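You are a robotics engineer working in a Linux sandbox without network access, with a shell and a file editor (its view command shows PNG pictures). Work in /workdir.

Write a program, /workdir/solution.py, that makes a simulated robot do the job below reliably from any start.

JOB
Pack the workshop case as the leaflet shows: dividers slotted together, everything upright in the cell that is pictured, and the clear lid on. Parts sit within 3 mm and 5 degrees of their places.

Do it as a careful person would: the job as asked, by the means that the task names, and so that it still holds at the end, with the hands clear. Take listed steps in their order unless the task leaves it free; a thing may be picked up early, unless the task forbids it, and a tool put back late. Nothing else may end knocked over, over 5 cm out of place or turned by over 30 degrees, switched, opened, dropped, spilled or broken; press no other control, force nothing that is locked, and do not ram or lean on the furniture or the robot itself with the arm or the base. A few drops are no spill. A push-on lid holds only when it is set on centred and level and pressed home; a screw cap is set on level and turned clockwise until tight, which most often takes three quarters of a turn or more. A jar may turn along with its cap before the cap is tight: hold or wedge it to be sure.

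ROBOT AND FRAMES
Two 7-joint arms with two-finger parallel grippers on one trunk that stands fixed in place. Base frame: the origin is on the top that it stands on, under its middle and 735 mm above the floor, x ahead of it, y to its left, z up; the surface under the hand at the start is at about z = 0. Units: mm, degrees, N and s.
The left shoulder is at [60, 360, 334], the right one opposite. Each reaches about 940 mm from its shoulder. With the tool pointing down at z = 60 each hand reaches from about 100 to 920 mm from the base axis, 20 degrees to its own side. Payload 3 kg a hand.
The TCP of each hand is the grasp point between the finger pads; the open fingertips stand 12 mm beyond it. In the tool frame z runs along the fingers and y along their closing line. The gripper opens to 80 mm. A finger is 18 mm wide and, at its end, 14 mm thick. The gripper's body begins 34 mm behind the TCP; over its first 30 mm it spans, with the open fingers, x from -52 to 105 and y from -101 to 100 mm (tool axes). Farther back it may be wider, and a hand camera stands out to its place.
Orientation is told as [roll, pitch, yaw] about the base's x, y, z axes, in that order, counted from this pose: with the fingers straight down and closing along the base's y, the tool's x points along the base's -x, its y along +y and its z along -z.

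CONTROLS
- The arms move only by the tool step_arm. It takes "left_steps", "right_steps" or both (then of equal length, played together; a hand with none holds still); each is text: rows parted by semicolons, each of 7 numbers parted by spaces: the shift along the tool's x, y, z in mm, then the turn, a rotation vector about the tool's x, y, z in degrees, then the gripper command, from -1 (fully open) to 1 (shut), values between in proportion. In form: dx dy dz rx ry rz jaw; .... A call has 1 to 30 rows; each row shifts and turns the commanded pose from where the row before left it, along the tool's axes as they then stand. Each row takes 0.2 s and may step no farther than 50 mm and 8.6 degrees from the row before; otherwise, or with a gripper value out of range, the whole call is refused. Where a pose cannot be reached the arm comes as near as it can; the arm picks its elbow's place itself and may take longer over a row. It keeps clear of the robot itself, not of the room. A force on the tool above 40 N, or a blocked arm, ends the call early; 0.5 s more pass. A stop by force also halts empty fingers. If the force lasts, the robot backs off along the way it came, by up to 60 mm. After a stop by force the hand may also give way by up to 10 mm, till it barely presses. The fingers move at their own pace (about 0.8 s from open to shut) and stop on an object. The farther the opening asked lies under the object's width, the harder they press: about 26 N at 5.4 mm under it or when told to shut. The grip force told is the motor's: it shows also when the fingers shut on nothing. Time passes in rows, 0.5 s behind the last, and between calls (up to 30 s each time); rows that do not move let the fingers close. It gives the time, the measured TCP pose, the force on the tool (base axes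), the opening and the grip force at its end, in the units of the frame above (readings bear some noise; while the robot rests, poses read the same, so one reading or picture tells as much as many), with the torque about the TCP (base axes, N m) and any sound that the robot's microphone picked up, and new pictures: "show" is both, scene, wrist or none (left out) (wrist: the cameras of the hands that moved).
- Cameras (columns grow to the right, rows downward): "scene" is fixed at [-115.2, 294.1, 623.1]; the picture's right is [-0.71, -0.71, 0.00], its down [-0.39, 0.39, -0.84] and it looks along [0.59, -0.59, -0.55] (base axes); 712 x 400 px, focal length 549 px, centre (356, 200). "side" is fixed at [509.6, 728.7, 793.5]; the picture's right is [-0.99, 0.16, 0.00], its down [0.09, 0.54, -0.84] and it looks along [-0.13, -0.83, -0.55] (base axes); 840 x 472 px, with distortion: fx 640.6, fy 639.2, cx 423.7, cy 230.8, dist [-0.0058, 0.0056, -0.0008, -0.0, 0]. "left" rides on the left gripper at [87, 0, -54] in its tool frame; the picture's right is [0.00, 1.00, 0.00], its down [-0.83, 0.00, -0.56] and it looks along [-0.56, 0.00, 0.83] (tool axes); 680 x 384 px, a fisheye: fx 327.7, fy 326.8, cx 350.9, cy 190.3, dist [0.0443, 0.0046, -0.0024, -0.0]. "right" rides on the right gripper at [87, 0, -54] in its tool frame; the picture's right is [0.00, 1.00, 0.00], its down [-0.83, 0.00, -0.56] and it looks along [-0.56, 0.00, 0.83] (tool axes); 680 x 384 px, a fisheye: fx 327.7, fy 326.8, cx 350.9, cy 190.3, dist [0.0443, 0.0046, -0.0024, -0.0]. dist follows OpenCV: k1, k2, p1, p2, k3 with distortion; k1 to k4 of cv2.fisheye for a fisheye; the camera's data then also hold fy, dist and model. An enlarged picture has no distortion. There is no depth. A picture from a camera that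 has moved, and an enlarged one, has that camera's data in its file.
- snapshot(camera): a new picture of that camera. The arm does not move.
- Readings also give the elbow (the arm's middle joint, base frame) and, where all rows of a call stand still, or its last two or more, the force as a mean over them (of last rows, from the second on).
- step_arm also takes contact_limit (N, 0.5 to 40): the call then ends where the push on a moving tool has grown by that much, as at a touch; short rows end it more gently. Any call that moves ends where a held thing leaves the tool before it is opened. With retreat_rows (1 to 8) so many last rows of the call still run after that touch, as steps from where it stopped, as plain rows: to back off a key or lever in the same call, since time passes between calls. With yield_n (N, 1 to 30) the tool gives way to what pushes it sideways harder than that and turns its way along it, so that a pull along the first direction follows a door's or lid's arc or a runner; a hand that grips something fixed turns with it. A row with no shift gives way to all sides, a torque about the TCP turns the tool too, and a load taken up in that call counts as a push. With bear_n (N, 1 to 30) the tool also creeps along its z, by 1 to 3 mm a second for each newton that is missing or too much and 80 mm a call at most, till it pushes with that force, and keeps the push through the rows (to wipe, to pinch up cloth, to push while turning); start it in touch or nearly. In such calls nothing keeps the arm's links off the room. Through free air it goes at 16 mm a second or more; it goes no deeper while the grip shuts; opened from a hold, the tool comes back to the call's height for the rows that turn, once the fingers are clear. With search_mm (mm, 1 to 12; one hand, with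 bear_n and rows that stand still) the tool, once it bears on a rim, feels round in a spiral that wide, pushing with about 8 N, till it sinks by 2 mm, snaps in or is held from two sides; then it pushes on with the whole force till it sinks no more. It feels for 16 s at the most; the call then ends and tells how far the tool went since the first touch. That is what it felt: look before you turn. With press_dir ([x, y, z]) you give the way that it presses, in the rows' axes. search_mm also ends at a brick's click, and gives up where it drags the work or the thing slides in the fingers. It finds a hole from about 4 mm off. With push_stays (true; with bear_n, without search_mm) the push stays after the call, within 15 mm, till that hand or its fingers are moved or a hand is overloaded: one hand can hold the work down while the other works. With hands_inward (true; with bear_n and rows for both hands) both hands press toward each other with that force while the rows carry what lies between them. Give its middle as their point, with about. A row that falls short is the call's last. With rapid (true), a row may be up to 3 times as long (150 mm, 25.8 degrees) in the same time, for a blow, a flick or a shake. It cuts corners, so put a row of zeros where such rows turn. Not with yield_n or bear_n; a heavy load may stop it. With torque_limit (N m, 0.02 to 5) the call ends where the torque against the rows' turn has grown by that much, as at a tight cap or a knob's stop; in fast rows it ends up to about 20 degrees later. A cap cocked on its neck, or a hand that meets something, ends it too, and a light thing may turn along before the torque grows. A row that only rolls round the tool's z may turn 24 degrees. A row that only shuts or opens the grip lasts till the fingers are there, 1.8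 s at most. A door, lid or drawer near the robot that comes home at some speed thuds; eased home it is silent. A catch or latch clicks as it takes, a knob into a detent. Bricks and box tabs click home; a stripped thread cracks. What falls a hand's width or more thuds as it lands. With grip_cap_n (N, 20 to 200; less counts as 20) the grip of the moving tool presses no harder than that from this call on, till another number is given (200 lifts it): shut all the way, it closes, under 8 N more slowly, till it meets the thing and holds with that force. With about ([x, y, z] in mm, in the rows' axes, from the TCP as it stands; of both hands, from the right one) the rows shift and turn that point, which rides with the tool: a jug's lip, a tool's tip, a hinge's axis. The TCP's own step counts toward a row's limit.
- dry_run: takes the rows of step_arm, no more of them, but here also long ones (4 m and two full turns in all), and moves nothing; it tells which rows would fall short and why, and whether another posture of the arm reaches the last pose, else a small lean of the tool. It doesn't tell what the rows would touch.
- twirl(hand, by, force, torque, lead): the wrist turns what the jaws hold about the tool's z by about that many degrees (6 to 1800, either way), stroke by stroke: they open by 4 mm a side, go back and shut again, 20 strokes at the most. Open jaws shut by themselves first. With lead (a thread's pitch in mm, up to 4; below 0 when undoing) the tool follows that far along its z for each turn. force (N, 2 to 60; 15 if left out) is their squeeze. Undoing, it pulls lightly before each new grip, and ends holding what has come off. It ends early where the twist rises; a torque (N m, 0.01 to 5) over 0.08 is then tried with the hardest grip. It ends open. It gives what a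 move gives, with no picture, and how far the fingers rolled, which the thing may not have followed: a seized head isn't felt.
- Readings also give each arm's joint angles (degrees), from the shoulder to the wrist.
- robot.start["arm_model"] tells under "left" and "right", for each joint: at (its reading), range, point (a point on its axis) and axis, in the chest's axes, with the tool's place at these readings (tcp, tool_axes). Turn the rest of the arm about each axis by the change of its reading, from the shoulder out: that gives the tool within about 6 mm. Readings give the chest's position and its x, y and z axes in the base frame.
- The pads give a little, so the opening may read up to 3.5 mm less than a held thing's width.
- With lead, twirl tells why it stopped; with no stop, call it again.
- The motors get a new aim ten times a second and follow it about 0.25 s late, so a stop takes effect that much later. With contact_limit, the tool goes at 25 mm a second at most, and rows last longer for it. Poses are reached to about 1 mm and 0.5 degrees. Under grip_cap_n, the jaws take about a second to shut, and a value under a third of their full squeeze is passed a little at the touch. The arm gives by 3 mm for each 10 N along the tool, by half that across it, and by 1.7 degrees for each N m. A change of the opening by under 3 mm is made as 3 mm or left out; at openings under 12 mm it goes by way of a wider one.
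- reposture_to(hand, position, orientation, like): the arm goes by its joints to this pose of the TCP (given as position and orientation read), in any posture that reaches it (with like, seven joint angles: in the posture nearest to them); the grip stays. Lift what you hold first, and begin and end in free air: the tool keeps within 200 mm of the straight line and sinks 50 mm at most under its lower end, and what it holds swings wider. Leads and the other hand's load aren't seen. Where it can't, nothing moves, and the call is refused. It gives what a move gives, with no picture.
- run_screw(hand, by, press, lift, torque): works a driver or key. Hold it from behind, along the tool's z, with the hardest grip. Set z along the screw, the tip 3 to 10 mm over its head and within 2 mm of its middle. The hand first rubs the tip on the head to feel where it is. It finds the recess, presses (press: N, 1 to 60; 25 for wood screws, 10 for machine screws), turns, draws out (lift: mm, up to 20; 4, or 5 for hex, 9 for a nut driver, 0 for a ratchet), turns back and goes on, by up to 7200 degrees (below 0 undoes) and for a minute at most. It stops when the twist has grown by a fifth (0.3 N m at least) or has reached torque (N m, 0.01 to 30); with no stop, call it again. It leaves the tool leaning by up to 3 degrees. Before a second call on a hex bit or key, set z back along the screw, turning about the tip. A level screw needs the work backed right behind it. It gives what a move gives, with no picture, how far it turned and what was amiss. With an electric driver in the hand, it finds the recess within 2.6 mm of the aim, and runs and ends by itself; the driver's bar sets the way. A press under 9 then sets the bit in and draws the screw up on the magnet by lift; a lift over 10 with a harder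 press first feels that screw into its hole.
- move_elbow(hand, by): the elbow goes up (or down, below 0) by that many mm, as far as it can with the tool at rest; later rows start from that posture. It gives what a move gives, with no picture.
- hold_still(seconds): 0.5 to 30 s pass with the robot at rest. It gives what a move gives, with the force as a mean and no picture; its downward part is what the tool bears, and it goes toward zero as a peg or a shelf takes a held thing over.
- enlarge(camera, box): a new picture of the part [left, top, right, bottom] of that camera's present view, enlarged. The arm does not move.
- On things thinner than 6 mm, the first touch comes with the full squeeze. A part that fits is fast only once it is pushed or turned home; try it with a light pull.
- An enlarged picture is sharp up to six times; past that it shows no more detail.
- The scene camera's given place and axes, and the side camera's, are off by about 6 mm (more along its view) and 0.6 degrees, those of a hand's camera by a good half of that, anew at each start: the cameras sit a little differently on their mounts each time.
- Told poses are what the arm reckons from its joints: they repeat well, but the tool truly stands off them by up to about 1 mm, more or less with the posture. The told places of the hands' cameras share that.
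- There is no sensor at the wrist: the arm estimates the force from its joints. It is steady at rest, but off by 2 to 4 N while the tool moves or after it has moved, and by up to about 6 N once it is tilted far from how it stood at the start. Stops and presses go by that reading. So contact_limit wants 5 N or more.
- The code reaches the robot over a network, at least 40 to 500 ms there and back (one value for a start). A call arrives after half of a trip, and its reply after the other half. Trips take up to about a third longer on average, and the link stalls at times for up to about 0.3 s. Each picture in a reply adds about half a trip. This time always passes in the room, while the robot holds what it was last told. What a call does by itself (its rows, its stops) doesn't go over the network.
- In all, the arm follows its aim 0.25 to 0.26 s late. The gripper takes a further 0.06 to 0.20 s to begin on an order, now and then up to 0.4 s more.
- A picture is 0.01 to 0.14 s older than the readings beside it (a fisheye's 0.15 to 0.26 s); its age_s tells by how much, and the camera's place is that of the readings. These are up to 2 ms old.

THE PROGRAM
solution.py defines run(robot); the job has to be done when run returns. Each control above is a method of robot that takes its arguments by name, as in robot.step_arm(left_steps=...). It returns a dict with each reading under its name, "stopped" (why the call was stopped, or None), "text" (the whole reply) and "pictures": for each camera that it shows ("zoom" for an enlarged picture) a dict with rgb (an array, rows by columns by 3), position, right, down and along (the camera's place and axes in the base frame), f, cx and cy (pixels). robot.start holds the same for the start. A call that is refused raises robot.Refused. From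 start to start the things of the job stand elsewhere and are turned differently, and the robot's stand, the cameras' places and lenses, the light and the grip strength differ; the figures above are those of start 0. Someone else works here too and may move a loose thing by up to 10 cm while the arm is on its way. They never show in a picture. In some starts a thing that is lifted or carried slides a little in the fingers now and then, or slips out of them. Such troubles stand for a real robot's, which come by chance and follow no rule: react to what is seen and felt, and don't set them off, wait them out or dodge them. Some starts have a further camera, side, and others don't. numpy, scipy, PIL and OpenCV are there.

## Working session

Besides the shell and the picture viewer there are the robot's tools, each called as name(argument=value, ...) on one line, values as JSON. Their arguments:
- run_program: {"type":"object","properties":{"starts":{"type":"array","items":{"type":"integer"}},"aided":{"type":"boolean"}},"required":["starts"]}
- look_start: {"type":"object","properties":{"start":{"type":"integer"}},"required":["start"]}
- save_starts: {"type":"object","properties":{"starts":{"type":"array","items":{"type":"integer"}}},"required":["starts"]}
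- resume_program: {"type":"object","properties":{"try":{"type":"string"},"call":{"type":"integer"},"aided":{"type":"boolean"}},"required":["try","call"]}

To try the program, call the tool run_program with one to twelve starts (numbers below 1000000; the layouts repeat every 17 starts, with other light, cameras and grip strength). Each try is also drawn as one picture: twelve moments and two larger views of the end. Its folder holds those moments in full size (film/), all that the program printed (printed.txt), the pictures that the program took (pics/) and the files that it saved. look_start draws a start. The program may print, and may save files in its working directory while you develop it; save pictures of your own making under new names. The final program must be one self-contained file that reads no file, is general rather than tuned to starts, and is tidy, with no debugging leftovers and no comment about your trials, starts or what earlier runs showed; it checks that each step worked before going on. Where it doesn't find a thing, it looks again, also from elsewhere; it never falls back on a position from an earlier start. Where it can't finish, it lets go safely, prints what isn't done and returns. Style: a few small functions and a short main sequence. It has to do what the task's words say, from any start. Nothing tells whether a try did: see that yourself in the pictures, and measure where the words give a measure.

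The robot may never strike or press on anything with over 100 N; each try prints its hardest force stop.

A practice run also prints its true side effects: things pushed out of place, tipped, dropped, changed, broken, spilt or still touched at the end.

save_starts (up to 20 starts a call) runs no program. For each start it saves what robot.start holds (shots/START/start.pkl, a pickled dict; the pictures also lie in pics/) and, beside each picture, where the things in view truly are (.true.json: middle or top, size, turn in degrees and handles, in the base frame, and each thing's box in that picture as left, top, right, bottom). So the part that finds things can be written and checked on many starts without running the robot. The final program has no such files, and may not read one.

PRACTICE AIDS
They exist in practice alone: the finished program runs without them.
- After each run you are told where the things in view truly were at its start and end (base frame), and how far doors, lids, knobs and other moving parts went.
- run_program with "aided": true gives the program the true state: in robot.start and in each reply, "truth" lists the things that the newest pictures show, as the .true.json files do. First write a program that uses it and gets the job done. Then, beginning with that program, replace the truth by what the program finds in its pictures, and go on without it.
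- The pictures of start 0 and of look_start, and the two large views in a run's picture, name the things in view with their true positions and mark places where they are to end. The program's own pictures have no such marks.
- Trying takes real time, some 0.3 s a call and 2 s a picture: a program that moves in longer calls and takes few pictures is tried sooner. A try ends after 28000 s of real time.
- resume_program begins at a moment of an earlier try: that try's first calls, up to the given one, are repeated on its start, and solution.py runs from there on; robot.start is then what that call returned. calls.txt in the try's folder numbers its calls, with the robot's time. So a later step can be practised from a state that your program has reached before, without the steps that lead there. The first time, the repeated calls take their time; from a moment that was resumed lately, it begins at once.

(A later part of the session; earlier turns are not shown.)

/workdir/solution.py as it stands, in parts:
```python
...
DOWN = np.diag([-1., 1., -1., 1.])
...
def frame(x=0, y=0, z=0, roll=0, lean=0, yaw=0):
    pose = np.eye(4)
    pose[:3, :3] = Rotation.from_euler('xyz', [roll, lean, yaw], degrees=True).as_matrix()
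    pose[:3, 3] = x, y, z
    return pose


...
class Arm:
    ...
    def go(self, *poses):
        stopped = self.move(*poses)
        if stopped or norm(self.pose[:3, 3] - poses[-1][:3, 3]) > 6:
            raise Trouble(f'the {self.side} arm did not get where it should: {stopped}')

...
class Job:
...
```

View /workdir/runs/019_start8/film.png

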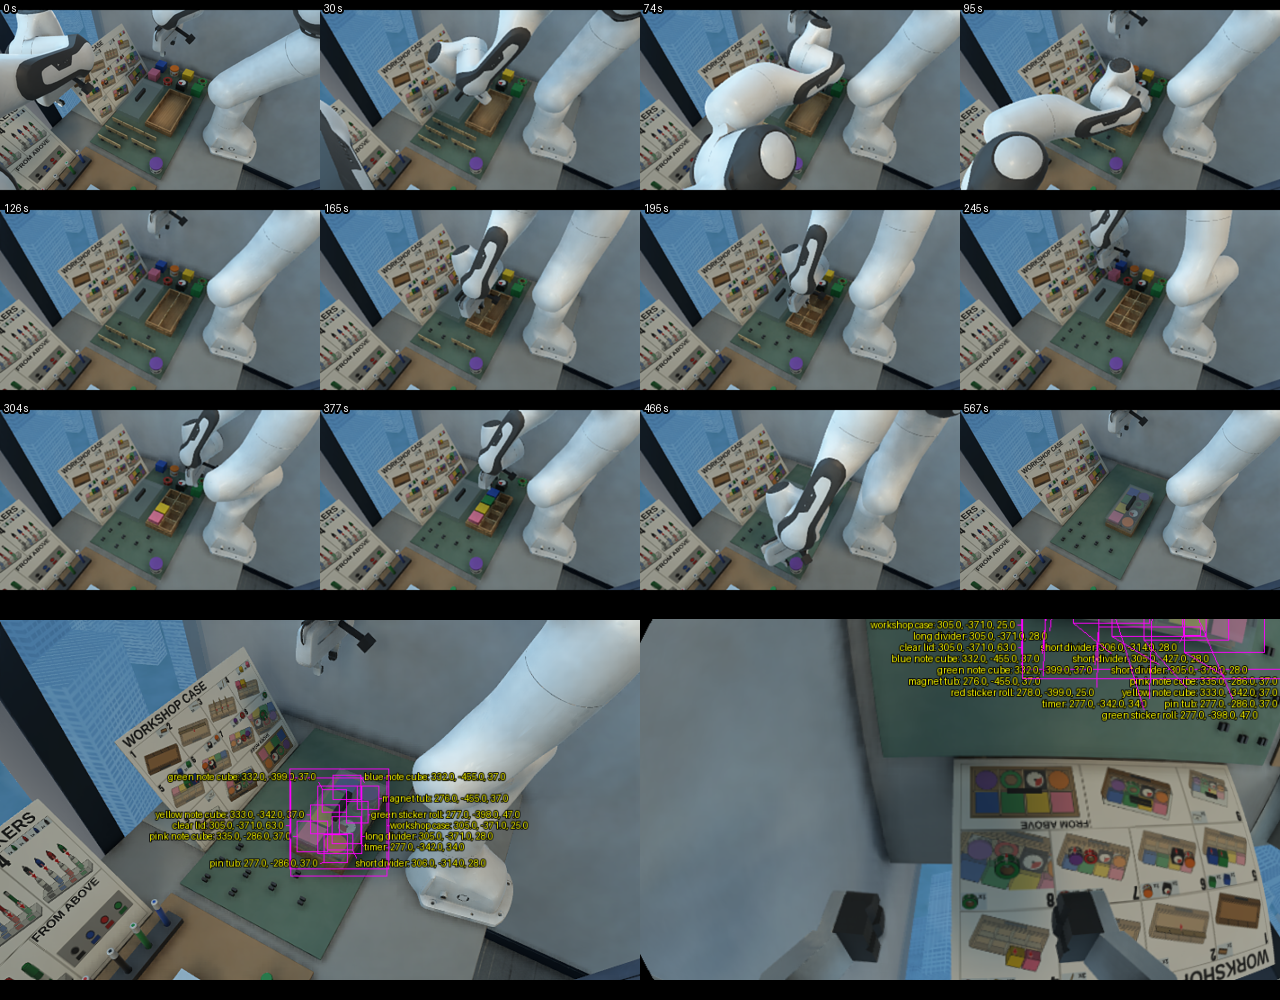

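```bash
cd /workdir && cat src/[1-5]_*.py > solution.py && cat >> solution.py <<'EOF'

np.set_printoptions(precision=0, suppress=True, linewidth=200)
def run(robot):
    O = open('log.txt', 'w')
    class R: pass
    import types
    st = dict(robot.start); st['pictures'] = {s: robot.snapshot(camera=s)['pictures'][s] for s in ('left', 'right')}
    class P:
        start = st
        def __getattr__(s, n): return getattr(robot, n)
    job = Job(P()); L, Rr = job.left, job.right
    print(robot.start['text'][:900], file=O)
    def dry(arm, *poses):
        poses = (arm.pose, *poses); rows = []
        for a, b in zip(poses, poses[1:]):
            turn = Rotation.from_matrix(a[:3, :3].T @ b[:3, :3]).as_rotvec(degrees=True); shift = a[:3, :3].T @ (b[:3, 3] - a[:3, 3])
            rows.append(' '.join('%.2f' % v for v in (*shift, *turn, -1)))
        return robot.dry_run(**{arm.side + '_steps': ';'.join(rows)})['text']
    L.go(frame(400, -250, 200, yaw=-100) @ DOWN)
    for rest in [(450, -560, 300, 0), (450, -560, 450, 0), (300, -560, 450, 0), (600, -500, 450, 0)]:
        Rr.go(frame(*rest[:3], yaw=rest[3]) @ DOWN)
        for yaw, lean, y, z in ((-270, 16, -335, 40), (-270, 16, -335, 100), (-90, 4, -330, 180), (-90, 8, -335, 40)):
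            res = []
            for x in (290, 270, 250, 235, 220):
                t = dry(L, frame(400, -250, 200, 0, lean, (yaw - 100) / 2) @ DOWN, frame(400, -250, 200, 0, lean, yaw) @ DOWN, frame(x, y, z, 0, lean, yaw) @ DOWN)
                ok = 'every row' in t; res.append('%d:%s' % (x, ok))
                if not ok: res.append(t[:230]); break
            print(rest, yaw, lean, z, *res, file=O, flush=True)
EOF
```

```text
(no output)
```

resume_program(try="019_start1", call=26, aided=true)

```text
start 1: the program ran to its end; ended at 96 s after 55 calls; force stops 0; side effects: none; picture: runs/020_start1/film.png
truly, at the start (base frame, mm): workshop case middle [250.0, -363.0, 25.0], turned -89.0 degrees; long divider middle [343.0, -197.0, 22.0], turned 1.0 degrees; short divider middle [397.0, -146.0, 22.0], turned 1.0 degrees; short divider middle [396.0, -96.0, 22.0], turned 1.0 degrees; short divider middle [262.0, -148.0, 22.0], turned 1.0 degrees; pink note cube middle [437.0, -541.0, 31.0], turned -89.0 degrees; yellow note cube middle [273.0, -625.0, 31.0], turned -89.0 degrees; green note cube middle [187.0, -544.0, 31.0], turned -89.0 degrees; blue note cube middle [438.0, -623.0, 31.0], turned -89.0 degrees; pin tub middle [355.0, -624.0, 31.0], turned -89.0 degrees; timer middle [272.0, -543.0, 28.0], turned -89.0 degrees; magnet tub middle [171.0, -96.0, 31.0], turned -89.0 degrees; red sticker roll middle [354.0, -542.0, 19.0], turned -89.0 degrees; green sticker roll middle [188.0, -626.0, 19.0], turned -89.0 degrees; clear lid middle [410.0, -361.0, 37.0], turned -89.0 degrees; blue ink cartridge middle [487.0, 15.0, 60.0], turned -90.0 degrees
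truly, at the end (base frame, mm): workshop case middle [250.0, -363.0, 25.0], turned -89.0 degrees; long divider middle [343.0, -197.0, 22.0], turned 1.0 degrees; short divider middle [397.0, -146.0, 22.0], turned 1.0 degrees; short divider middle [396.0, -96.0, 22.0], turned 1.0 degrees; short divider middle [262.0, -148.0, 22.0], turned 1.0 degrees; pink note cube middle [437.0, -541.0, 31.0], turned -89.0 degrees; yellow note cube middle [273.0, -625.0, 31.0], turned -89.0 degrees; green note cube middle [187.0, -544.0, 31.0], turned -89.0 degrees; blue note cube middle [438.0, -623.0, 31.0], turned -89.0 degrees; pin tub middle [355.0, -624.0, 31.0], turned -89.0 degrees; timer middle [272.0, -543.0, 28.0], turned -89.0 degrees; magnet tub middle [171.0, -96.0, 31.0], turned -89.0 degrees; red sticker roll middle [354.0, -542.0, 19.0], turned -89.0 degrees; green sticker roll middle [188.0, -626.0, 19.0], turned -89.0 degrees; clear lid middle [410.0, -361.0, 37.0], turned -89.0 degrees; green work board middle [310.0, -362.0, 9.0], turned -89.0 degrees
```

```bash
cd /workdir; cat runs/020_start1/log.txt | head -100; ls runs | tail -20; wc -l src/*
```

```text
t: 73.9
left_position: [261.2, -291.5, 190.0]
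left_orientation: [0.0, 3.8, -89.7]
left_wrist_force: [-1.3, 1.5, -0.4]
left_ft_torque: [-0.28, -0.01, -0.28]
left_finger_gap: 80.0
left_finger_force: 0.1
left_joint angles: [35.9, 45.0, 48.3, 89.0, -36.1, 66.6, 3.2]
left_elbow: [236.0, 156.1, 519.2]
left hand out of reach, approached as far as the arm can: row 17 (row 17: the arm would meet the other arm; short by 42.0 mm and 0.0 degrees)
right_position: [449.0, -559.7, 298.7]
right_orientation: [0.0, 0.0, 0.0]
right_wrist_force: [-2.2, 2.0, 0.0]
right_ft_torque: [-0.16, -0.31, 0.12]
right_finger_gap: 80.0
right_finger_force: 0.2
right_joint angles: [-32.5, -16.8, 5.2, 142.0, 1.8, 54.7, -28.6]
right_elbow: [53.0, -346.9, 660.2]
left joints allow a turn about the tool's z of: [220.0, 0.0]
chest position: [-0.1, 0.0, 334.2]
chest axes: [[1.0, -0.0001, 0.0], [0.0001, 1.0, 0.0], [0.0, 0.0, 1.0]]
(450, -560, 300, 0) -270 16 40 290:True 270:True 250:False left hand would fall short: row 3 (row 3: the arm would meet the robot's body; short by 15.0 mm and 0.0 degrees; no clear posture reaches the last pose from here; it does with the tool turned by [-11.0, 10.0, -3.0] degrees about t
(450, -560, 300, 0) -270 16 100 290:True 270:True 250:False left hand would fall short: row 3 (row 3: the arm would meet the robot's body; short by 11.0 mm and 0.0 degrees; no clear posture reaches the last pose from here; it does with the tool turned by [-11.0, 10.0, -3.0] degrees about t
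(450, -560, 300, 0) -90 4 180 290:True 270:True 250:False left hand would fall short: row 3 (row 3: the arm would meet the other arm; short by 20.0 mm and 0.0 degrees; no clear posture reaches the last pose from here; it does with the tool turned by [0.0, 15.0, 1.0] degrees about the bas
(450, -560, 300, 0) -90 8 40 290:True 270:True 250:False left hand would fall short: row 3 (row 3: the arm would meet the robot's body; short by 22.0 mm and 0.0 degrees; no clear posture reaches the last pose from here; it does with the tool turned by [-21.0, 21.0, 3.0] degrees about th
(450, -560, 450, 0) -270 16 40 290:True 270:True 250:False left hand would fall short: row 3 (row 3: the arm would meet the robot's body; short by 15.0 mm and 0.0 degrees; no clear posture reaches the last pose from here; it does with the tool turned by [-11.0, 10.0, -3.0] degrees about t
(450, -560, 450, 0) -270 16 100 290:True 270:True 250:False left hand would fall short: row 3 (row 3: the arm would meet the robot's body; short by 11.0 mm and 0.0 degrees; no clear posture reaches the last pose from here; it does with the tool turned by [-11.0, 10.0, -3.0] degrees about t
(450, -560, 450, 0) -90 4 180 290:True 270:True 250:False left hand would fall short: row 3 (row 3: the arm would meet the other arm; short by 20.0 mm and 0.0 degrees; no clear posture reaches the last pose from here; it does with the tool turned by [0.0, 15.0, 1.0] degrees about the bas
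(450, -560, 450, 0) -90 8 40 290:True 270:True 250:False left hand would fall short: row 3 (row 3: the arm would meet the robot's body; short by 22.0 mm and 0.0 degrees; no clear posture reaches the last pose from here; it does with the tool turned by [-21.0, 21.0, 3.0] degrees about th
(300, -560, 450, 0) -270 16 40 290:True 270:True 250:False left hand would fall short: row 3 (row 3: the arm would meet the robot's body; short by 15.0 mm and 0.0 degrees; no clear posture reaches the last pose from here; it does with the tool turned by [-11.0, 10.0, -3.0] degrees about t
(300, -560, 450, 0) -270 16 100 290:True 270:True 250:False left hand would fall short: row 3 (row 3: the arm would meet the robot's body; short by 11.0 mm and 0.0 degrees; no clear posture reaches the last pose from here; it does with the tool turned by [-11.0, 10.0, -3.0] degrees about t
(300, -560, 450, 0) -90 4 180 290:True 270:True 250:False left hand would fall short: row 3 (row 3: the arm would meet the other arm; short by 11.0 mm and 0.0 degrees; no clear posture reaches the last pose from here; it does with the tool turned by [0.0, 15.0, 1.0] degrees about the bas
(300, -560, 450, 0) -90 8 40 290:True 270:True 250:False left hand would fall short: row 3 (row 3: the arm would meet the robot's body; short by 22.0 mm and 0.0 degrees; no clear posture reaches the last pose from here; it does with the tool turned by [-21.0, 21.0, 3.0] degrees about th
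(600, -500, 450, 0) -270 16 40 290:True 270:True 250:False left hand would fall short: row 3 (row 3: the arm would meet the robot's body; short by 15.0 mm and 0.0 degrees; no clear posture reaches the last pose from here; it does with the tool turned by [-11.0, 10.0, -3.0] degrees about t
(600, -500, 450, 0) -270 16 100 290:True 270:True 250:False left hand would fall short: row 3 (row 3: the arm would meet the robot's body; short by 11.0 mm and 0.0 degrees; no clear posture reaches the last pose from here; it does with the tool turned by [-11.0, 10.0, -3.0] degrees about t
(600, -500, 450, 0) -90 4 180 290:True 270:True 250:False left hand would fall short: row 3 (row 3: the arm would meet the other arm; short by 21.0 mm and 0.0 degrees; no clear posture reaches the last pose from here; it does with the tool turned by [0.0, 15.0, 1.0] degrees about the bas
(600, -500, 450, 0) -90 8 40 290:True 270:True 250:False left hand would fall short: row 3 (row 3: the arm would meet the robot's body; short by 22.0 mm and 0.0 degrees; no clear posture reaches the last pose from here; it does with the tool turned by [-21.0, 21.0, 3.0] degrees about th
011_start3
011_start4
011_start5
011_start6
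011_start7
011_start8
011_start9
012_start6
013_start6
014_start6
015_start6
016_start6
016_start7
017_start6
017_start7
018_start7
019_start1
019_start4
019_start8
020_start1
  188 src/1_things.py
  155 src/2_vision.py
  133 src/3_arm.py
   59 src/4_plan.py
  342 src/5_job.py
   74 src/9_debug.py
  951 total
```

```bash
cd /workdir; cat src/1_things.py src/2_vision.py
```

```text
"""Pack the workshop case as its leaflet shows.

Lengths are in mm, angles in degrees, poses are 4x4 matrices in the base frame.
Things are found by fitting their outlines to pictures from the hand cameras.
"""
from collections import namedtuple
from copy import copy
from itertools import chain, product

import cv2
import numpy as np
from numpy.linalg import inv, norm
from scipy import fft
from scipy.ndimage import gaussian_filter1d
from scipy.optimize import least_squares
from scipy.spatial.transform import Rotation

BOARD = 8           # height of the work board
CASE_DEPTH = 28     # from the case's rim down to its floor
PITCH = 56          # from one cell to the next
DOWN = np.diag([-1., 1., -1., 1.])


class Trouble(Exception):
    """A step did not work."""


# ---------------------------------------------------------------- geometry

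def frame(x=0, y=0, z=0, roll=0, lean=0, yaw=0):
    pose = np.eye(4)
    pose[:3, :3] = Rotation.from_euler('xyz', [roll, lean, yaw], degrees=True).as_matrix()
    pose[:3, 3] = x, y, z
    return pose


def figures(pose):
    """The six numbers from which frame() builds this pose."""
    return np.r_[pose[:3, 3], Rotation.from_matrix(pose[:3, :3]).as_euler('xyz', degrees=True)]


def apply(pose, points):
    return points @ np.swapaxes(pose[..., :3, :3], -1, -2) + pose[..., None, :3, 3]


def raised(pose, by):
    return frame(z=by) @ pose


# ---------------------------------------------------------------- things

def line(start, end, normal, count):
    """Points of an edge, each with the direction that leads off the thing's face."""
    share = (np.arange(count)[:, None] + .5) / count
    return np.c_[(1 - share) * start + share * end, np.tile(normal, (count, 1))]


def rectangle(length, width, x=0, z=0, out=1, spacing=3):
    a, b = length / 2, width / 2
    along, across = max(3, int(length / spacing)), max(3, int(width / spacing))
    keep = min(a - 1.5, a * .95), max(b - 1.5, b * .5)
    return np.vstack([edge for s in (-1, 1) for edge in (
        line((x - keep[0], s * b, z), (x + keep[0], s * b, z), (0, s * out, 0), along),
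        line((x + s * a, -keep[1], z), (x + s * a, keep[1], z), (s * out, 0, 0), across))])


def circle(diameter, out=1, start=0, end=360):
    angle = np.radians(np.arange(start + 3, end, 6))
    radial = np.c_[np.cos(angle), np.sin(angle), 0 * angle]
    return np.c_[radial * diameter / 2, radial * out]


def hue(degrees, saturation):
    """A tint: turns a picture into a map in which faces of this colour are bright."""
    def tint(rgb):
        h, s, v = cv2.split(cv2.cvtColor(rgb, cv2.COLOR_RGB2HSV))
        off = np.abs((h - degrees + 180) % 360 - 180)
        return v * np.clip(2 - off / 14, 0, 1) * np.clip(5 * s / saturation - 3, 0, 1)
    return tint


def blend(*weights):
    return lambda rgb: rgb @ np.float32(weights)


class Thing:
    """A rigid thing. Its pose is the middle of its top, with x along its length.

    blocks: its solid parts as (x, y, length, width, top, corner radius, slope).
    symmetry: the least turn after which it is the same again.
    """

    def __init__(self, name, size, tint, edges, symmetry, blocks=None, offsets=(0,), depths=(12,)):
        self.name, self.size, self.tint, self.edges = name, size, tint, edges
        self.symmetry, self.round, self.coloured = symmetry, symmetry < 90, symmetry <= 90
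        self.blocks = blocks or [(0, 0, *size[:2], 0, size[0] / 2 * self.round, 0)]
        self.offsets, self.depths = offsets, depths
        self.width = self.blocks[0][3]
        self.pose = None
        self.place = None

    def corners(self, margin=0):
        """The corners of the top, in the thing's own frame."""
        return np.array([(x * (self.size[0] / 2 + margin), y * (self.size[1] / 2 + margin), self.edges[:, 2].min())
                         for x, y in product((-1, 1), repeat=2)])

    def box(self, pose):
        """What cannot be seen through when the thing has this pose: the pose of its middle, and its size."""
        height = -self.blocks[-1][4] or self.size[2]
        return pose @ frame(z=-height / 2), (*self.blocks[0][2:4], height)


def cell(column, row, top):
    """A pose in the case: columns count from the left, row 1 is the far one, -1 the near one."""
    return frame((column - 1.5) * PITCH, row * PITCH / 2, top - CASE_DEPTH)


def make_case():
    rim = np.vstack([rectangle(232.9, 120.8), rectangle(221, 109, out=-1)])
    walls = [wall for s in (-1, 1) for wall in (
        (0, s * 59.5, 241, 10, 0, 0, 0), (s * 115.5, 0, 10, 129, 0, 0, 0))]
    return Thing('case', (241, 129, 34), blend(1, .3, -.3), rim, 180, walls)


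def make_parts():
    """What goes into the case, in the leaflet's order, each with its place in the case."""
    def divider(name, length, notches, offsets):
        sides = rectangle(length, 3)
        edges = [sides[[all(abs(x - notch) > 4 for notch in notches) for x in sides[:, 0]]]]
        for s in (-1, 1):
            edges.append(line((s * length / 2, -.8, 0), (s * length / 2, .8, 0), (s, 0, 0), 9))
            edges += [line((x - s * 2.1, -.8, -1.2), (x - s * 2.1, .8, -1.2), (s, 0, 0), 3) for x in notches]
        return Thing(name, (length, 3, 28), blend(1, .3, -.3), np.vstack(edges), 180, None, offsets, (16,))

    def cube(name, tint):
        return Thing(name, (50, 50, 46), tint, rectangle(49.6, 49.6), 90, None, (0, 8, -8), (12, 8))

    def tub(name, tint):
        return Thing(name, (50, 50, 45), tint, circle(49.3), 15, depths=(12, 8))

    def roll(name, tint):
        edges = np.vstack([circle(49.1), circle(28.6, out=-1)[::2]])
        return Thing(name, (50, 50, 22), tint, edges, 15, depths=(8,))

    across = np.array([np.cos(np.radians(198)), np.sin(np.radians(198)), 0])
    dial = np.vstack([circle(40), circle(33.4, -1, 96, 192), line((0, 5, 0), (0, 15, 0), (-1, 0, 0), 15),
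                      line(5 * across, 15 * across, np.cross(across, (0, 0, 1)), 15)])
    outline = np.vstack([rectangle(79.4, 13.4, spacing=1.5), rectangle(241, 129, z=-24, out=-1, spacing=5)])
    lid = Thing('lid', (241, 129, 57), blend(0, -.3, -.7), outline, 180,
                [(0, 0, 80, 14, 0, 0, 0), (0, 0, 241, 129, -24, 0, 0)], (0, 14, 28), (18,))
    plan = [
        (divider('long divider', 226, (-PITCH, 0, PITCH), (28, -28)), frame()),
        *[(divider('short divider', 114, (), (24, 30, -28)), frame(x, yaw=90))
          for x in (-PITCH, 0, PITCH)],
        (cube('pink cube', hue(320, .3)), cell(0, 1, 46)),
        (cube('yellow cube', hue(57, .65)), cell(1, 1, 46)),
        (cube('green cube', hue(147, .68)), cell(2, 1, 46)),
        (cube('blue cube', hue(223, .72)), cell(3, 1, 46)),
        (tub('pin tub', hue(26, .66)), cell(0, -1, 45)),
        (Thing('timer', (50, 50, 40), blend(0, .5, .5), dial, 360, None, (0, 8, -8), (12, 8)), cell(1, -1, 40)),
        (roll('red roll', hue(358, .55)), cell(2, -1, 22)),
        (tub('magnet tub', hue(262, .42)), cell(3, -1, 45)),
        (roll('green roll', hue(147, .68)), cell(2, -1, 44)),
        (lid, frame(z=49))]
    for part, place in plan:
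        part.place = place
    return [part for part, _ in plan]


def make_leaflet():
    """The leaflet leans back from its foot, whose middle is its pose; x leads away from the robot."""
    slope, edges = np.tan(np.radians(70)), []
    for inset, out in ((0, 1), (7, -1), (9, 1)):    # the paper's edge and both sides of a printed line
        edges.append(line((inset / slope, -200, inset), (inset / slope, 200, inset), (-out, 0, 0), 50))
        for z, s in product((25, 55, 85), (-1, 1)):
            y = s * (210 - inset)
            edges.append(line((z / slope - 6, y, z), (z / slope + 6, y, z), (0, s * out, 0), 8))
    return Thing('leaflet', (0, 420, -BOARD), blend(1, .5, -.5), np.vstack(edges), 360,
                 [(51, 0, 102, 420, 140, 0, slope), (152, 0, 100, 420, 280, 0, 0)])


def make_room():
    """What never moves: the wall, the right arm's pedestal and the workplace next to this one."""
    room = Thing('room', (0, 0, 0), None, None, 360, [
        (400, 0, 1000, 1600, BOARD, 0, 0), (400, -800, 1000, 200, 2000, 0, 0),
        (60, -360, 160, 160, 500, 80, 0), (400, 213, 500, 400, 115, 0, 0)])
    room.pose = frame()
    return room


# ---------------------------------------------------------------- vision

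def camera_pose(picture):
    pose = frame(*picture['position'])
    axes = np.c_[picture['right'], picture['down'], picture['along']]
    pose[:3, :3] = Rotation.from_matrix(axes).as_matrix()
    return pose


class View:
    """A picture without distortion, and where its camera stood."""

    def __init__(self, picture, mount, boxes):
        self.camera = camera_pose(picture) @ mount
        self.rgb = cv2.GaussianBlur(np.float32(picture['rgb']) / 255, (0, 0), .6)
        self.f, self.centre = picture['f'], np.array([picture['cx'], picture['cy']])
        self.cover(boxes)

    def project(self, points):
        """The pixels of these points, and how many pixels a millimetre spans there."""
        local = (points - self.camera[:3, 3]) @ self.camera[:3, :3]
        scale = self.f / np.maximum(local[..., 2], 1)
        return self.centre + local[..., :2] * scale[..., None], scale

    def past(self, boxes, points):
        """Whether the camera sees these points past all the boxes."""
        clear = np.full(points.shape[:-1], True)
        for pose, size in boxes:
            eye, ends = apply(inv(pose), self.camera[None, :3, 3]), apply(inv(pose), points)
            low, high = ((side * np.array(size) - eye) / (ends - eye) for side in (-.5, .5))
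            clear &= np.minimum(low, high).max(-1) > np.minimum(np.maximum(low, high).min(-1), 1)
        return clear

    def cover(self, boxes):
        """Leave out the parts of the picture that these boxes hide."""
        rays = (np.mgrid[2:self.rgb.shape[1]:4, 2:self.rgb.shape[0]:4].transpose(1, 2, 0) - self.centre) / self.f
        free = self.past(boxes, apply(self.camera, 1000 * np.dstack([rays, np.ones(rays.shape[:2])])))
        self.free = np.pad(free[1:-1, 1:-1], 1)

    def shows(self, pixels):
        cells = np.clip(pixels / 4, 0, np.array(self.free.shape) - 1).astype(int)
        return self.free[cells[..., 0], cells[..., 1]]

    def share(self, thing, pose):
        """How much of the thing's outline is in view."""
        return self.shows(self.project(apply(pose, thing.edges[:, :3]))[0]).mean()

    def edges(self, thing, pose, window):
        """Near each edge point of the thing: the innermost place where its face ends."""
        points, normals = apply(pose, thing.edges[:, :3]), thing.edges[:, 3:] @ pose[:3, :3].T
        pixels, scale = self.project(points)
        along = self.project(points + np.cross(pose[:3, 2], normals))[0] - pixels
        along /= norm(along, axis=1, keepdims=True) + 1e-9
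        across = along[:, ::-1] * (1, -1)
        across *= np.sign(np.sum((self.project(points + normals)[0] - pixels) * across, 1))[:, None]
        limit = np.clip(window * scale, 1.5, 40)
        steps = np.arange(-limit.max() - 4, limit.max() + 4, .5)
        probes = pixels[:, None] + steps[:, None] * across[:, None]
        profile = np.mean([sample(self.rgb, probes + k * along[:, None]) for k in (-1.5, 0, 1.5)], 0)
        slope = gaussian_filter1d(profile, 1.6, axis=1, order=1)
        fall = norm(slope, axis=-1) - .002 if thing.coloured else -thing.tint(slope)
        before, here, after = fall[:, :-2], fall[:, 1:-1], fall[:, 2:]
        peak = (here >= before) & (here > after) & (np.abs(steps[1:-1]) < limit[:, None])
        peak &= (here > .002) & (here > .35 * np.max(here * peak, axis=1, keepdims=True))
        first = np.arange(len(points)), peak.argmax(1)
        bend = np.minimum((before - 2 * here + after)[first], -1e-9)
        offset = steps[1:-1][first[1]] + .25 * (before - after)[first] / bend
        seen = self.shows(pixels)
        return pixels + offset[:, None] * across, across, seen & peak.any(1), seen


def sample(image, pixels):
    return cv2.remap(image, np.float32(pixels), None, cv2.INTER_LINEAR, borderMode=cv2.BORDER_REPLICATE)


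def fit(view, thing, pose, slack, window=3):
    """Fit the thing's edges, starting from pose; slack tells how far each of its figures may be off.

    Returns the pose and its support: the share of the edge points in view that agree with it,
    among those that run lengthwise or those that run across, whichever is less.
    """
    def gaps(change):
        expected, scale = view.project(apply(pose @ frame(*change[:6]), thing.edges[:, :3]))
        return (np.sum((expected - pixels) * across, 1) + change[6]) / np.minimum(scale, 3)

    def misfit(change):
        gap = gaps(change)[hit] * 5 / window
        return np.r_[np.sign(gap) * np.sqrt(np.log1p(gap ** 2)), 2 * change / slack]

    change, slack = np.zeros(7), np.r_[slack, .3]
    for window in (window, max(window / 2, 1.4), 1.2, .8):
        pixels, across, hit, seen = view.edges(thing, pose @ frame(*change[:6]), window)
        change = least_squares(misfit, change, x_scale=slack, method='lm', max_nfev=150).x
    agree, ends = hit & (np.abs(gaps(change)) < .5), np.abs(thing.edges[:, 3]) > .7
    support = min(agree[group].sum() / max(seen[group].sum(), group.sum() / 4) for group in (ends, ~ends))
    return pose @ frame(*change[:6]), support


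def depth_inside(block, pose, points):
    """How far the points lie inside a block's outline, and how high its top is at each."""
    x, y, length, width, top, radius, slope = block
    yaw = np.arctan2(pose[1, 0], pose[0, 0])
    dx, dy = points[..., 0] - pose[0, 3], points[..., 1] - pose[1, 3]
    u, v = dx * np.cos(yaw) + dy * np.sin(yaw) - x, dy * np.cos(yaw) - dx * np.sin(yaw) - y
    outside = np.hypot(np.maximum(np.abs(u) - length / 2 + radius, 0),
                       np.maximum(np.abs(v) - width / 2 + radius, 0))
    return radius - outside, pose[2, 3] + top + slope * u


def outline_field(views, thing, grid, others):
    """The direction, as a complex number, in which the thing's tint falls off on a level grid."""
    field, nearest = np.zeros(grid.shape[:2], np.complex64), np.full(grid.shape[:2], np.inf)
    for view in views:
        pixels = view.project(grid)[0]
        plan = cv2.GaussianBlur(sample(thing.tint(view.rgb), pixels), (0, 0), .8)
        dx, dy = np.gradient(-plan)
        distance = norm(grid - view.camera[:3, 3], axis=-1)
        better = view.shows(pixels) & (distance < nearest)
        field[better] = ((dx + 1j * dy) / (np.hypot(dx, dy) + .015))[better]
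        nearest[better] = distance[better]
    for other in others:
        field[depth_inside((0, 0, *other.size[:2], 0, 0, 0), other.pose, grid)[0] > -3] = 0
    return field


def search(views, thing, middle, span, others=(), yaws=None, lift=0):
    """The level pose within span of the middle at which the thing's outline matches best."""
    radius = norm(thing.edges[:, :2], axis=1).max()
    if yaws is None:
        yaws = [0] if thing.round else np.arange(0, thing.symmetry, min(5, 90 / radius))
    top = BOARD + thing.size[2] + lift
    span = np.broadcast_to(span, 2).astype(int)
    xs, ys = (m + fft.ifftshift(np.arange(n) - n // 2) for m, n in
              zip(middle, [fft.next_fast_len(int(2 * (s + radius + 3))) for s in span]))
    spectra = {}
    for z in np.unique(thing.edges[:, 2]):
        grid = np.stack(np.meshgrid(np.sort(xs), np.sort(ys), top + z, indexing='ij'), -1)[:, :, 0]
        spectra[z] = fft.fft2(fft.ifftshift(outline_field(views, thing, grid, others)))
    allowed = np.outer(np.abs(xs - middle[0]) <= span[0], np.abs(ys - middle[1]) <= span[1])
    best, pose = -np.inf, None
    for yaw in yaws:
        total = 0
        for z, spectrum in spectra.items():
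            edges = thing.edges[thing.edges[:, 2] == z]
            points, normals = (edges[:, [0, 3]] + 1j * edges[:, [1, 4]]).T * np.exp(1j * np.radians(yaw))
            kernel = np.zeros_like(spectrum)
            np.add.at(kernel, (np.int_(points.real.round()), np.int_(points.imag.round())), normals)
            total = total + spectrum * fft.fft2(kernel).conj()
        score = fft.ifft2(total).real * allowed / len(thing.edges)
        i, j = np.unravel_index(score.argmax(), score.shape)
        if score[i, j] > best:
            best, pose = score[i, j], frame(xs[i], ys[j], top, yaw=yaw)
    return pose, best
```

```bash
cd /workdir; cat src/3_arm.py src/4_plan.py
```

```text
# ---------------------------------------------------------------- arms

def hand_points():
    """Points on the hand in the tool frame: x, y, z, the finger they ride on, the room they need."""
    points = [(x, side * y, z, side, 1.5)
              for side, x, z in product((-1, 1), (-9, 0, 9), (12, 8, 4, 0, -6, -15, -25))
              for y in np.linspace(0, np.interp(z, (-25, -6), (26, 14)), 5)]
    shell = [(side * x, y, z) for side in (-1, 1) for x, z in ((19, -34), (30, -52), (30, -95), (20, -135))
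             for y in np.linspace(-101, 101, 15)]
    shell += [(x, y, z) for x, z in ((-52, -45), (-52, -80), (-38, -45), (105, -58), (86, -41), (70, -62))
              for y in (-17, 0, 17)]
    shell += [(46 * np.cos(a), 46 * np.sin(a), z) for a in np.radians(range(0, 360, 45))
              for z in (-110, -170, -230, -280)]
    return np.vstack([points, np.c_[shell, np.tile((0, 4), (len(shell), 1))]])


HAND = hand_points()


def headroom(poses, gap, obstacles, caution=1):
    """How far the hand could sink from each of these poses before it comes too near to anything."""
    points = apply(poses, HAND[:, :3] + np.outer(HAND[:, 3], (0, gap / 2, 0)))
    margin, room = HAND[:, 4] * caution, np.full(poses.shape[:-2], np.inf)
    for thing in obstacles:
        for block in thing.blocks:
            inside, top = depth_inside(block, thing.pose, points)
            over = np.where(inside > -margin, points[..., 2] - top - margin * (1 + block[-1]), np.inf)
            room = np.minimum(room, over.min(-1))
    return room


def rows_between(start, end, jaw, step):
    turn = Rotation.from_matrix(start[:3, :3].T @ end[:3, :3]).as_rotvec(degrees=True)
    shift = start[:3, :3].T @ (end[:3, 3] - start[:3, 3])
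    count = max(1, int(np.ceil(max(norm(shift) / step, norm(turn) / 8))))
    back = [Rotation.from_rotvec(-turn * i / count, degrees=True) for i in range(count)]
    return [' '.join(f'{v:.3f}' for v in (*b.apply(shift) / count, *turn / count, jaw)) for b in back]


class Arm:
    def __init__(self, robot, side, shoulder, headings, rest, open_air, outlooks):
        self.robot, self.side, self.headings, self.outlooks = robot, side, headings, outlooks
        self.shoulder, self.rest, self.open_air = np.array(shoulder), np.array(rest), np.array(open_air)
        self.gap, self.mount, self.calibrated = 80, np.eye(4), False
        self.load = self.grip = None    # the thing held, and its pose in the tool frame
        self.read(robot.start)
        self.lens = robot.start['pictures'][side]
        self.eye = inv(self.pose) @ camera_pose(self.lens)

    def read(self, reply):
        self.pose = frame(*reply[self.side + '_position'], *reply[self.side + '_orientation']) @ DOWN
        self.opening = reply[self.side + '_finger_gap']
        return reply.get('stopped')

    def heading(self, poses):
        """The way the hand leans, counted within the range that its wrist can turn."""
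        yaw = np.degrees(np.arctan2(-poses[..., 0, 1], poses[..., 1, 1]))
        middle = np.mean(self.headings)
        return (yaw - middle + 180) % 360 - 180 + middle

    def reaches(self, poses):
        """Whether the wrist is neither too near to the shoulder for the elbow nor too far."""
        axis = poses[..., :3, 2]
        wrist = poses[..., :3, 3] - 207 * axis - self.shoulder
        along = np.sum(wrist * axis, -1)
        stretch = np.hypot(along, norm(wrist - along[..., None] * axis, axis=-1) - 88)
        heading = self.heading(poses)
        return (stretch > 218) & (stretch < 695) & (heading > self.headings[0]) & (heading < self.headings[1])

    def move(self, *poses, step=45, **limits):
        """Go straight from pose to pose. Returns why the arm stopped early, or None."""
        poses = self.pose, *poses
        rows = [row for start, end in zip(poses, poses[1:])
                for row in rows_between(start, end, 1 - self.gap / 40, step)]
        for first in range(0, len(rows), 30):
            steps = {self.side + '_steps': ';'.join(rows[first:first + 30])}
            stopped = self.read(self.robot.step_arm(**steps, **limits))
            if stopped:
                return stopped

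    def go(self, *poses):
        stopped = self.move(*poses)
        if stopped or norm(self.pose[:3, 3] - poses[-1][:3, 3]) > 6:
            raise Trouble(f'the {self.side} arm did not get where it should: {stopped}')

    def nearest_clear(self, pose, obstacles):
        """This pose, drawn toward open air until the arm reaches it and touches nothing."""
        for _ in range(60):
            if self.reaches(pose) and headroom(pose, self.opening, obstacles) > 0:
                break
            away = self.open_air - pose[:3, 3]
            pose = frame(*4 * away / (norm(away) + 1e-9)) @ pose
        return pose

    def travel(self, goal, obstacles, height=140):
        """Go up, over and down to the goal."""
        start, end = (np.r_[figures(p @ DOWN)[:5], self.heading(p)] for p in (self.pose, goal))
        start[2], end[2] = max(start[2], height), max(end[2], height)
        count = 2 + int(max(norm((end - start)[:3]) / 44, norm((end - start)[3:]) / 7.5))
        way = [self.nearest_clear(frame(*spot) @ DOWN, obstacles) for spot in np.linspace(start, end, count)]
        self.go(raised(self.pose, np.clip(height - self.pose[2, 3], 0, 45)), *way,
                raised(goal, np.clip(height - goal[2, 3], 0, 25)), goal)

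    def set_gap(self, gap):
        self.gap = gap
        self.move(self.pose)
        self.read(self.robot.hold_still(seconds=.5))

    def holds(self):
        return max(self.load.width - 4.5, 1) < self.opening < self.load.width + 2

    def release(self):
        self.set_gap(max(self.load.width + 7, 14))
        self.load = None
        self.go(raised(self.pose, 50))

    def look(self, points, at_load=False):
        """An enlarged picture from the hand's camera that takes in these points."""
        self.read(self.robot.hold_still(seconds=.5))
        local = apply(inv(self.pose @ self.eye), points)
        angles = np.arctan2(local[:, :2], local[:, 2:])
        rows, columns = self.lens['rgb'].shape[:2]
        half = min(np.ptp(angles, axis=0).max() / 2 + .1, .9) * self.lens['f']
        middle = (self.lens['cx'], self.lens['cy']) + (angles.min(0) + angles.max(0)) / 2 * self.lens['f']
        u, v = np.clip(middle, (half, 10), (columns - half, rows - 10))
        box = [int(u - half), int(v - 10), int(u + half), int(v + 10)]
        hand = [(self.pose @ frame(z=-64), (42, 202, 60))]
        hand += [(self.pose @ frame(0, side * (self.opening / 2 + 10), -11), (18, 19, 46)) for side in (-1, 1)]
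        if self.load and not at_load:
            hand.append(self.load.box(self.pose @ self.grip))
        return View(self.robot.enlarge(camera=self.side, box=box)['pictures']['zoom'], self.mount, hand)


# ---------------------------------------------------------------- planning

Plan = namedtuple('Plan', 'arm grip twist')


def grip_pose(lean, offset, depth):
    """The tool in a thing's frame, with the fingertips reaching depth below its top."""
    tip = 12 * np.cos(np.radians(lean)) + 9 * np.sin(np.radians(lean))
    return frame(offset, 0, tip - depth, lean=lean) @ DOWN


def out_of_reach(arm, poses):
    """No cost for poses that the arm reaches and can rise from, an endless one for the others."""
    return np.where(arm.reaches(poses) & arm.reaches(raised(poses, 55)), 0, np.inf)


def drop_heights(thing, poses, obstacles):
    """How far above these poses the fingers have to let go so as to touch nothing."""
    drop = np.maximum(-headroom(poses, thing.width + 7, obstacles), 0)
    return np.where(drop < (1 if thing.size[0] > 60 else CASE_DEPTH + 4), drop, np.inf)


def plan_grip(arms, thing, start, target, obstacles):
    """The arm and the grip with which the thing is best taken at start to be left at the target, or None."""
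    ways = np.array(list(product(range(0, 53, 4), thing.offsets, thing.depths)))
    yaws = np.arange(0, 360, 180 if thing.size[0] > 60 else min(thing.symmetry, 90))
    grips = np.array([frame(yaw=yaw) for yaw in yaws])[:, None] @ [grip_pose(*way) for way in ways]
    twists = (0, -7, 7) if thing.size[0] < 60 and not thing.round else (0,)
    picks = start @ np.array([frame(yaw=twist) for twist in twists])[:, None, None] @ grips
    places, gap = target @ grips, thing.width + 12

    pick_cost = np.where(headroom(picks, gap, obstacles) > 1.5, np.abs(twists)[:, None, None], np.inf)
    pick_cost += 6 * (headroom(picks, gap, obstacles, caution=2.5) < 0)
    place_cost = .3 * drop_heights(thing, places, obstacles)
    place_cost += .25 * np.abs(ways[:, 0] - 16) + .15 * np.abs(ways[:, 1]) + 4 * (ways[:, 1] < 0)
    place_cost += 2 * (thing.depths[0] - ways[:, 2])
    same = np.where((yaws[:, None] - yaws) % thing.symmetry == 0, 0, np.inf)

    best, plan = np.inf, None
    for rank, arm in enumerate(arms):
        cost = ((pick_cost + out_of_reach(arm, picks))[:, :, None] + same[:, :, None] + 25 * rank
                + place_cost + out_of_reach(arm, places)
                + .03 * np.abs(arm.heading(picks)[:, :, None] - arm.heading(places)))
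        if cost.min() < best:
            best, (twist, i, _, way) = cost.min(), np.unravel_index(cost.argmin(), cost.shape)
            plan = Plan(arm, grips[i, way], twists[twist])
    return plan


def plan_release(arm, target, obstacles):
    """The turn, of those that leave the held thing the same, in which it is best left at the target,
    and how far above the target it has to be let go; None if it cannot be left there."""
    turns = np.array([frame(yaw=yaw) for yaw in range(0, 360, arm.load.symmetry)])
    poses = target @ turns @ inv(arm.grip)
    drop = drop_heights(arm.load, poses, obstacles)
    cost = .3 * drop + out_of_reach(arm, poses) + .03 * np.abs(arm.heading(poses) - arm.heading(arm.pose))
    return (turns[cost.argmin()], drop[cost.argmin()]) if cost.min() < np.inf else None
```

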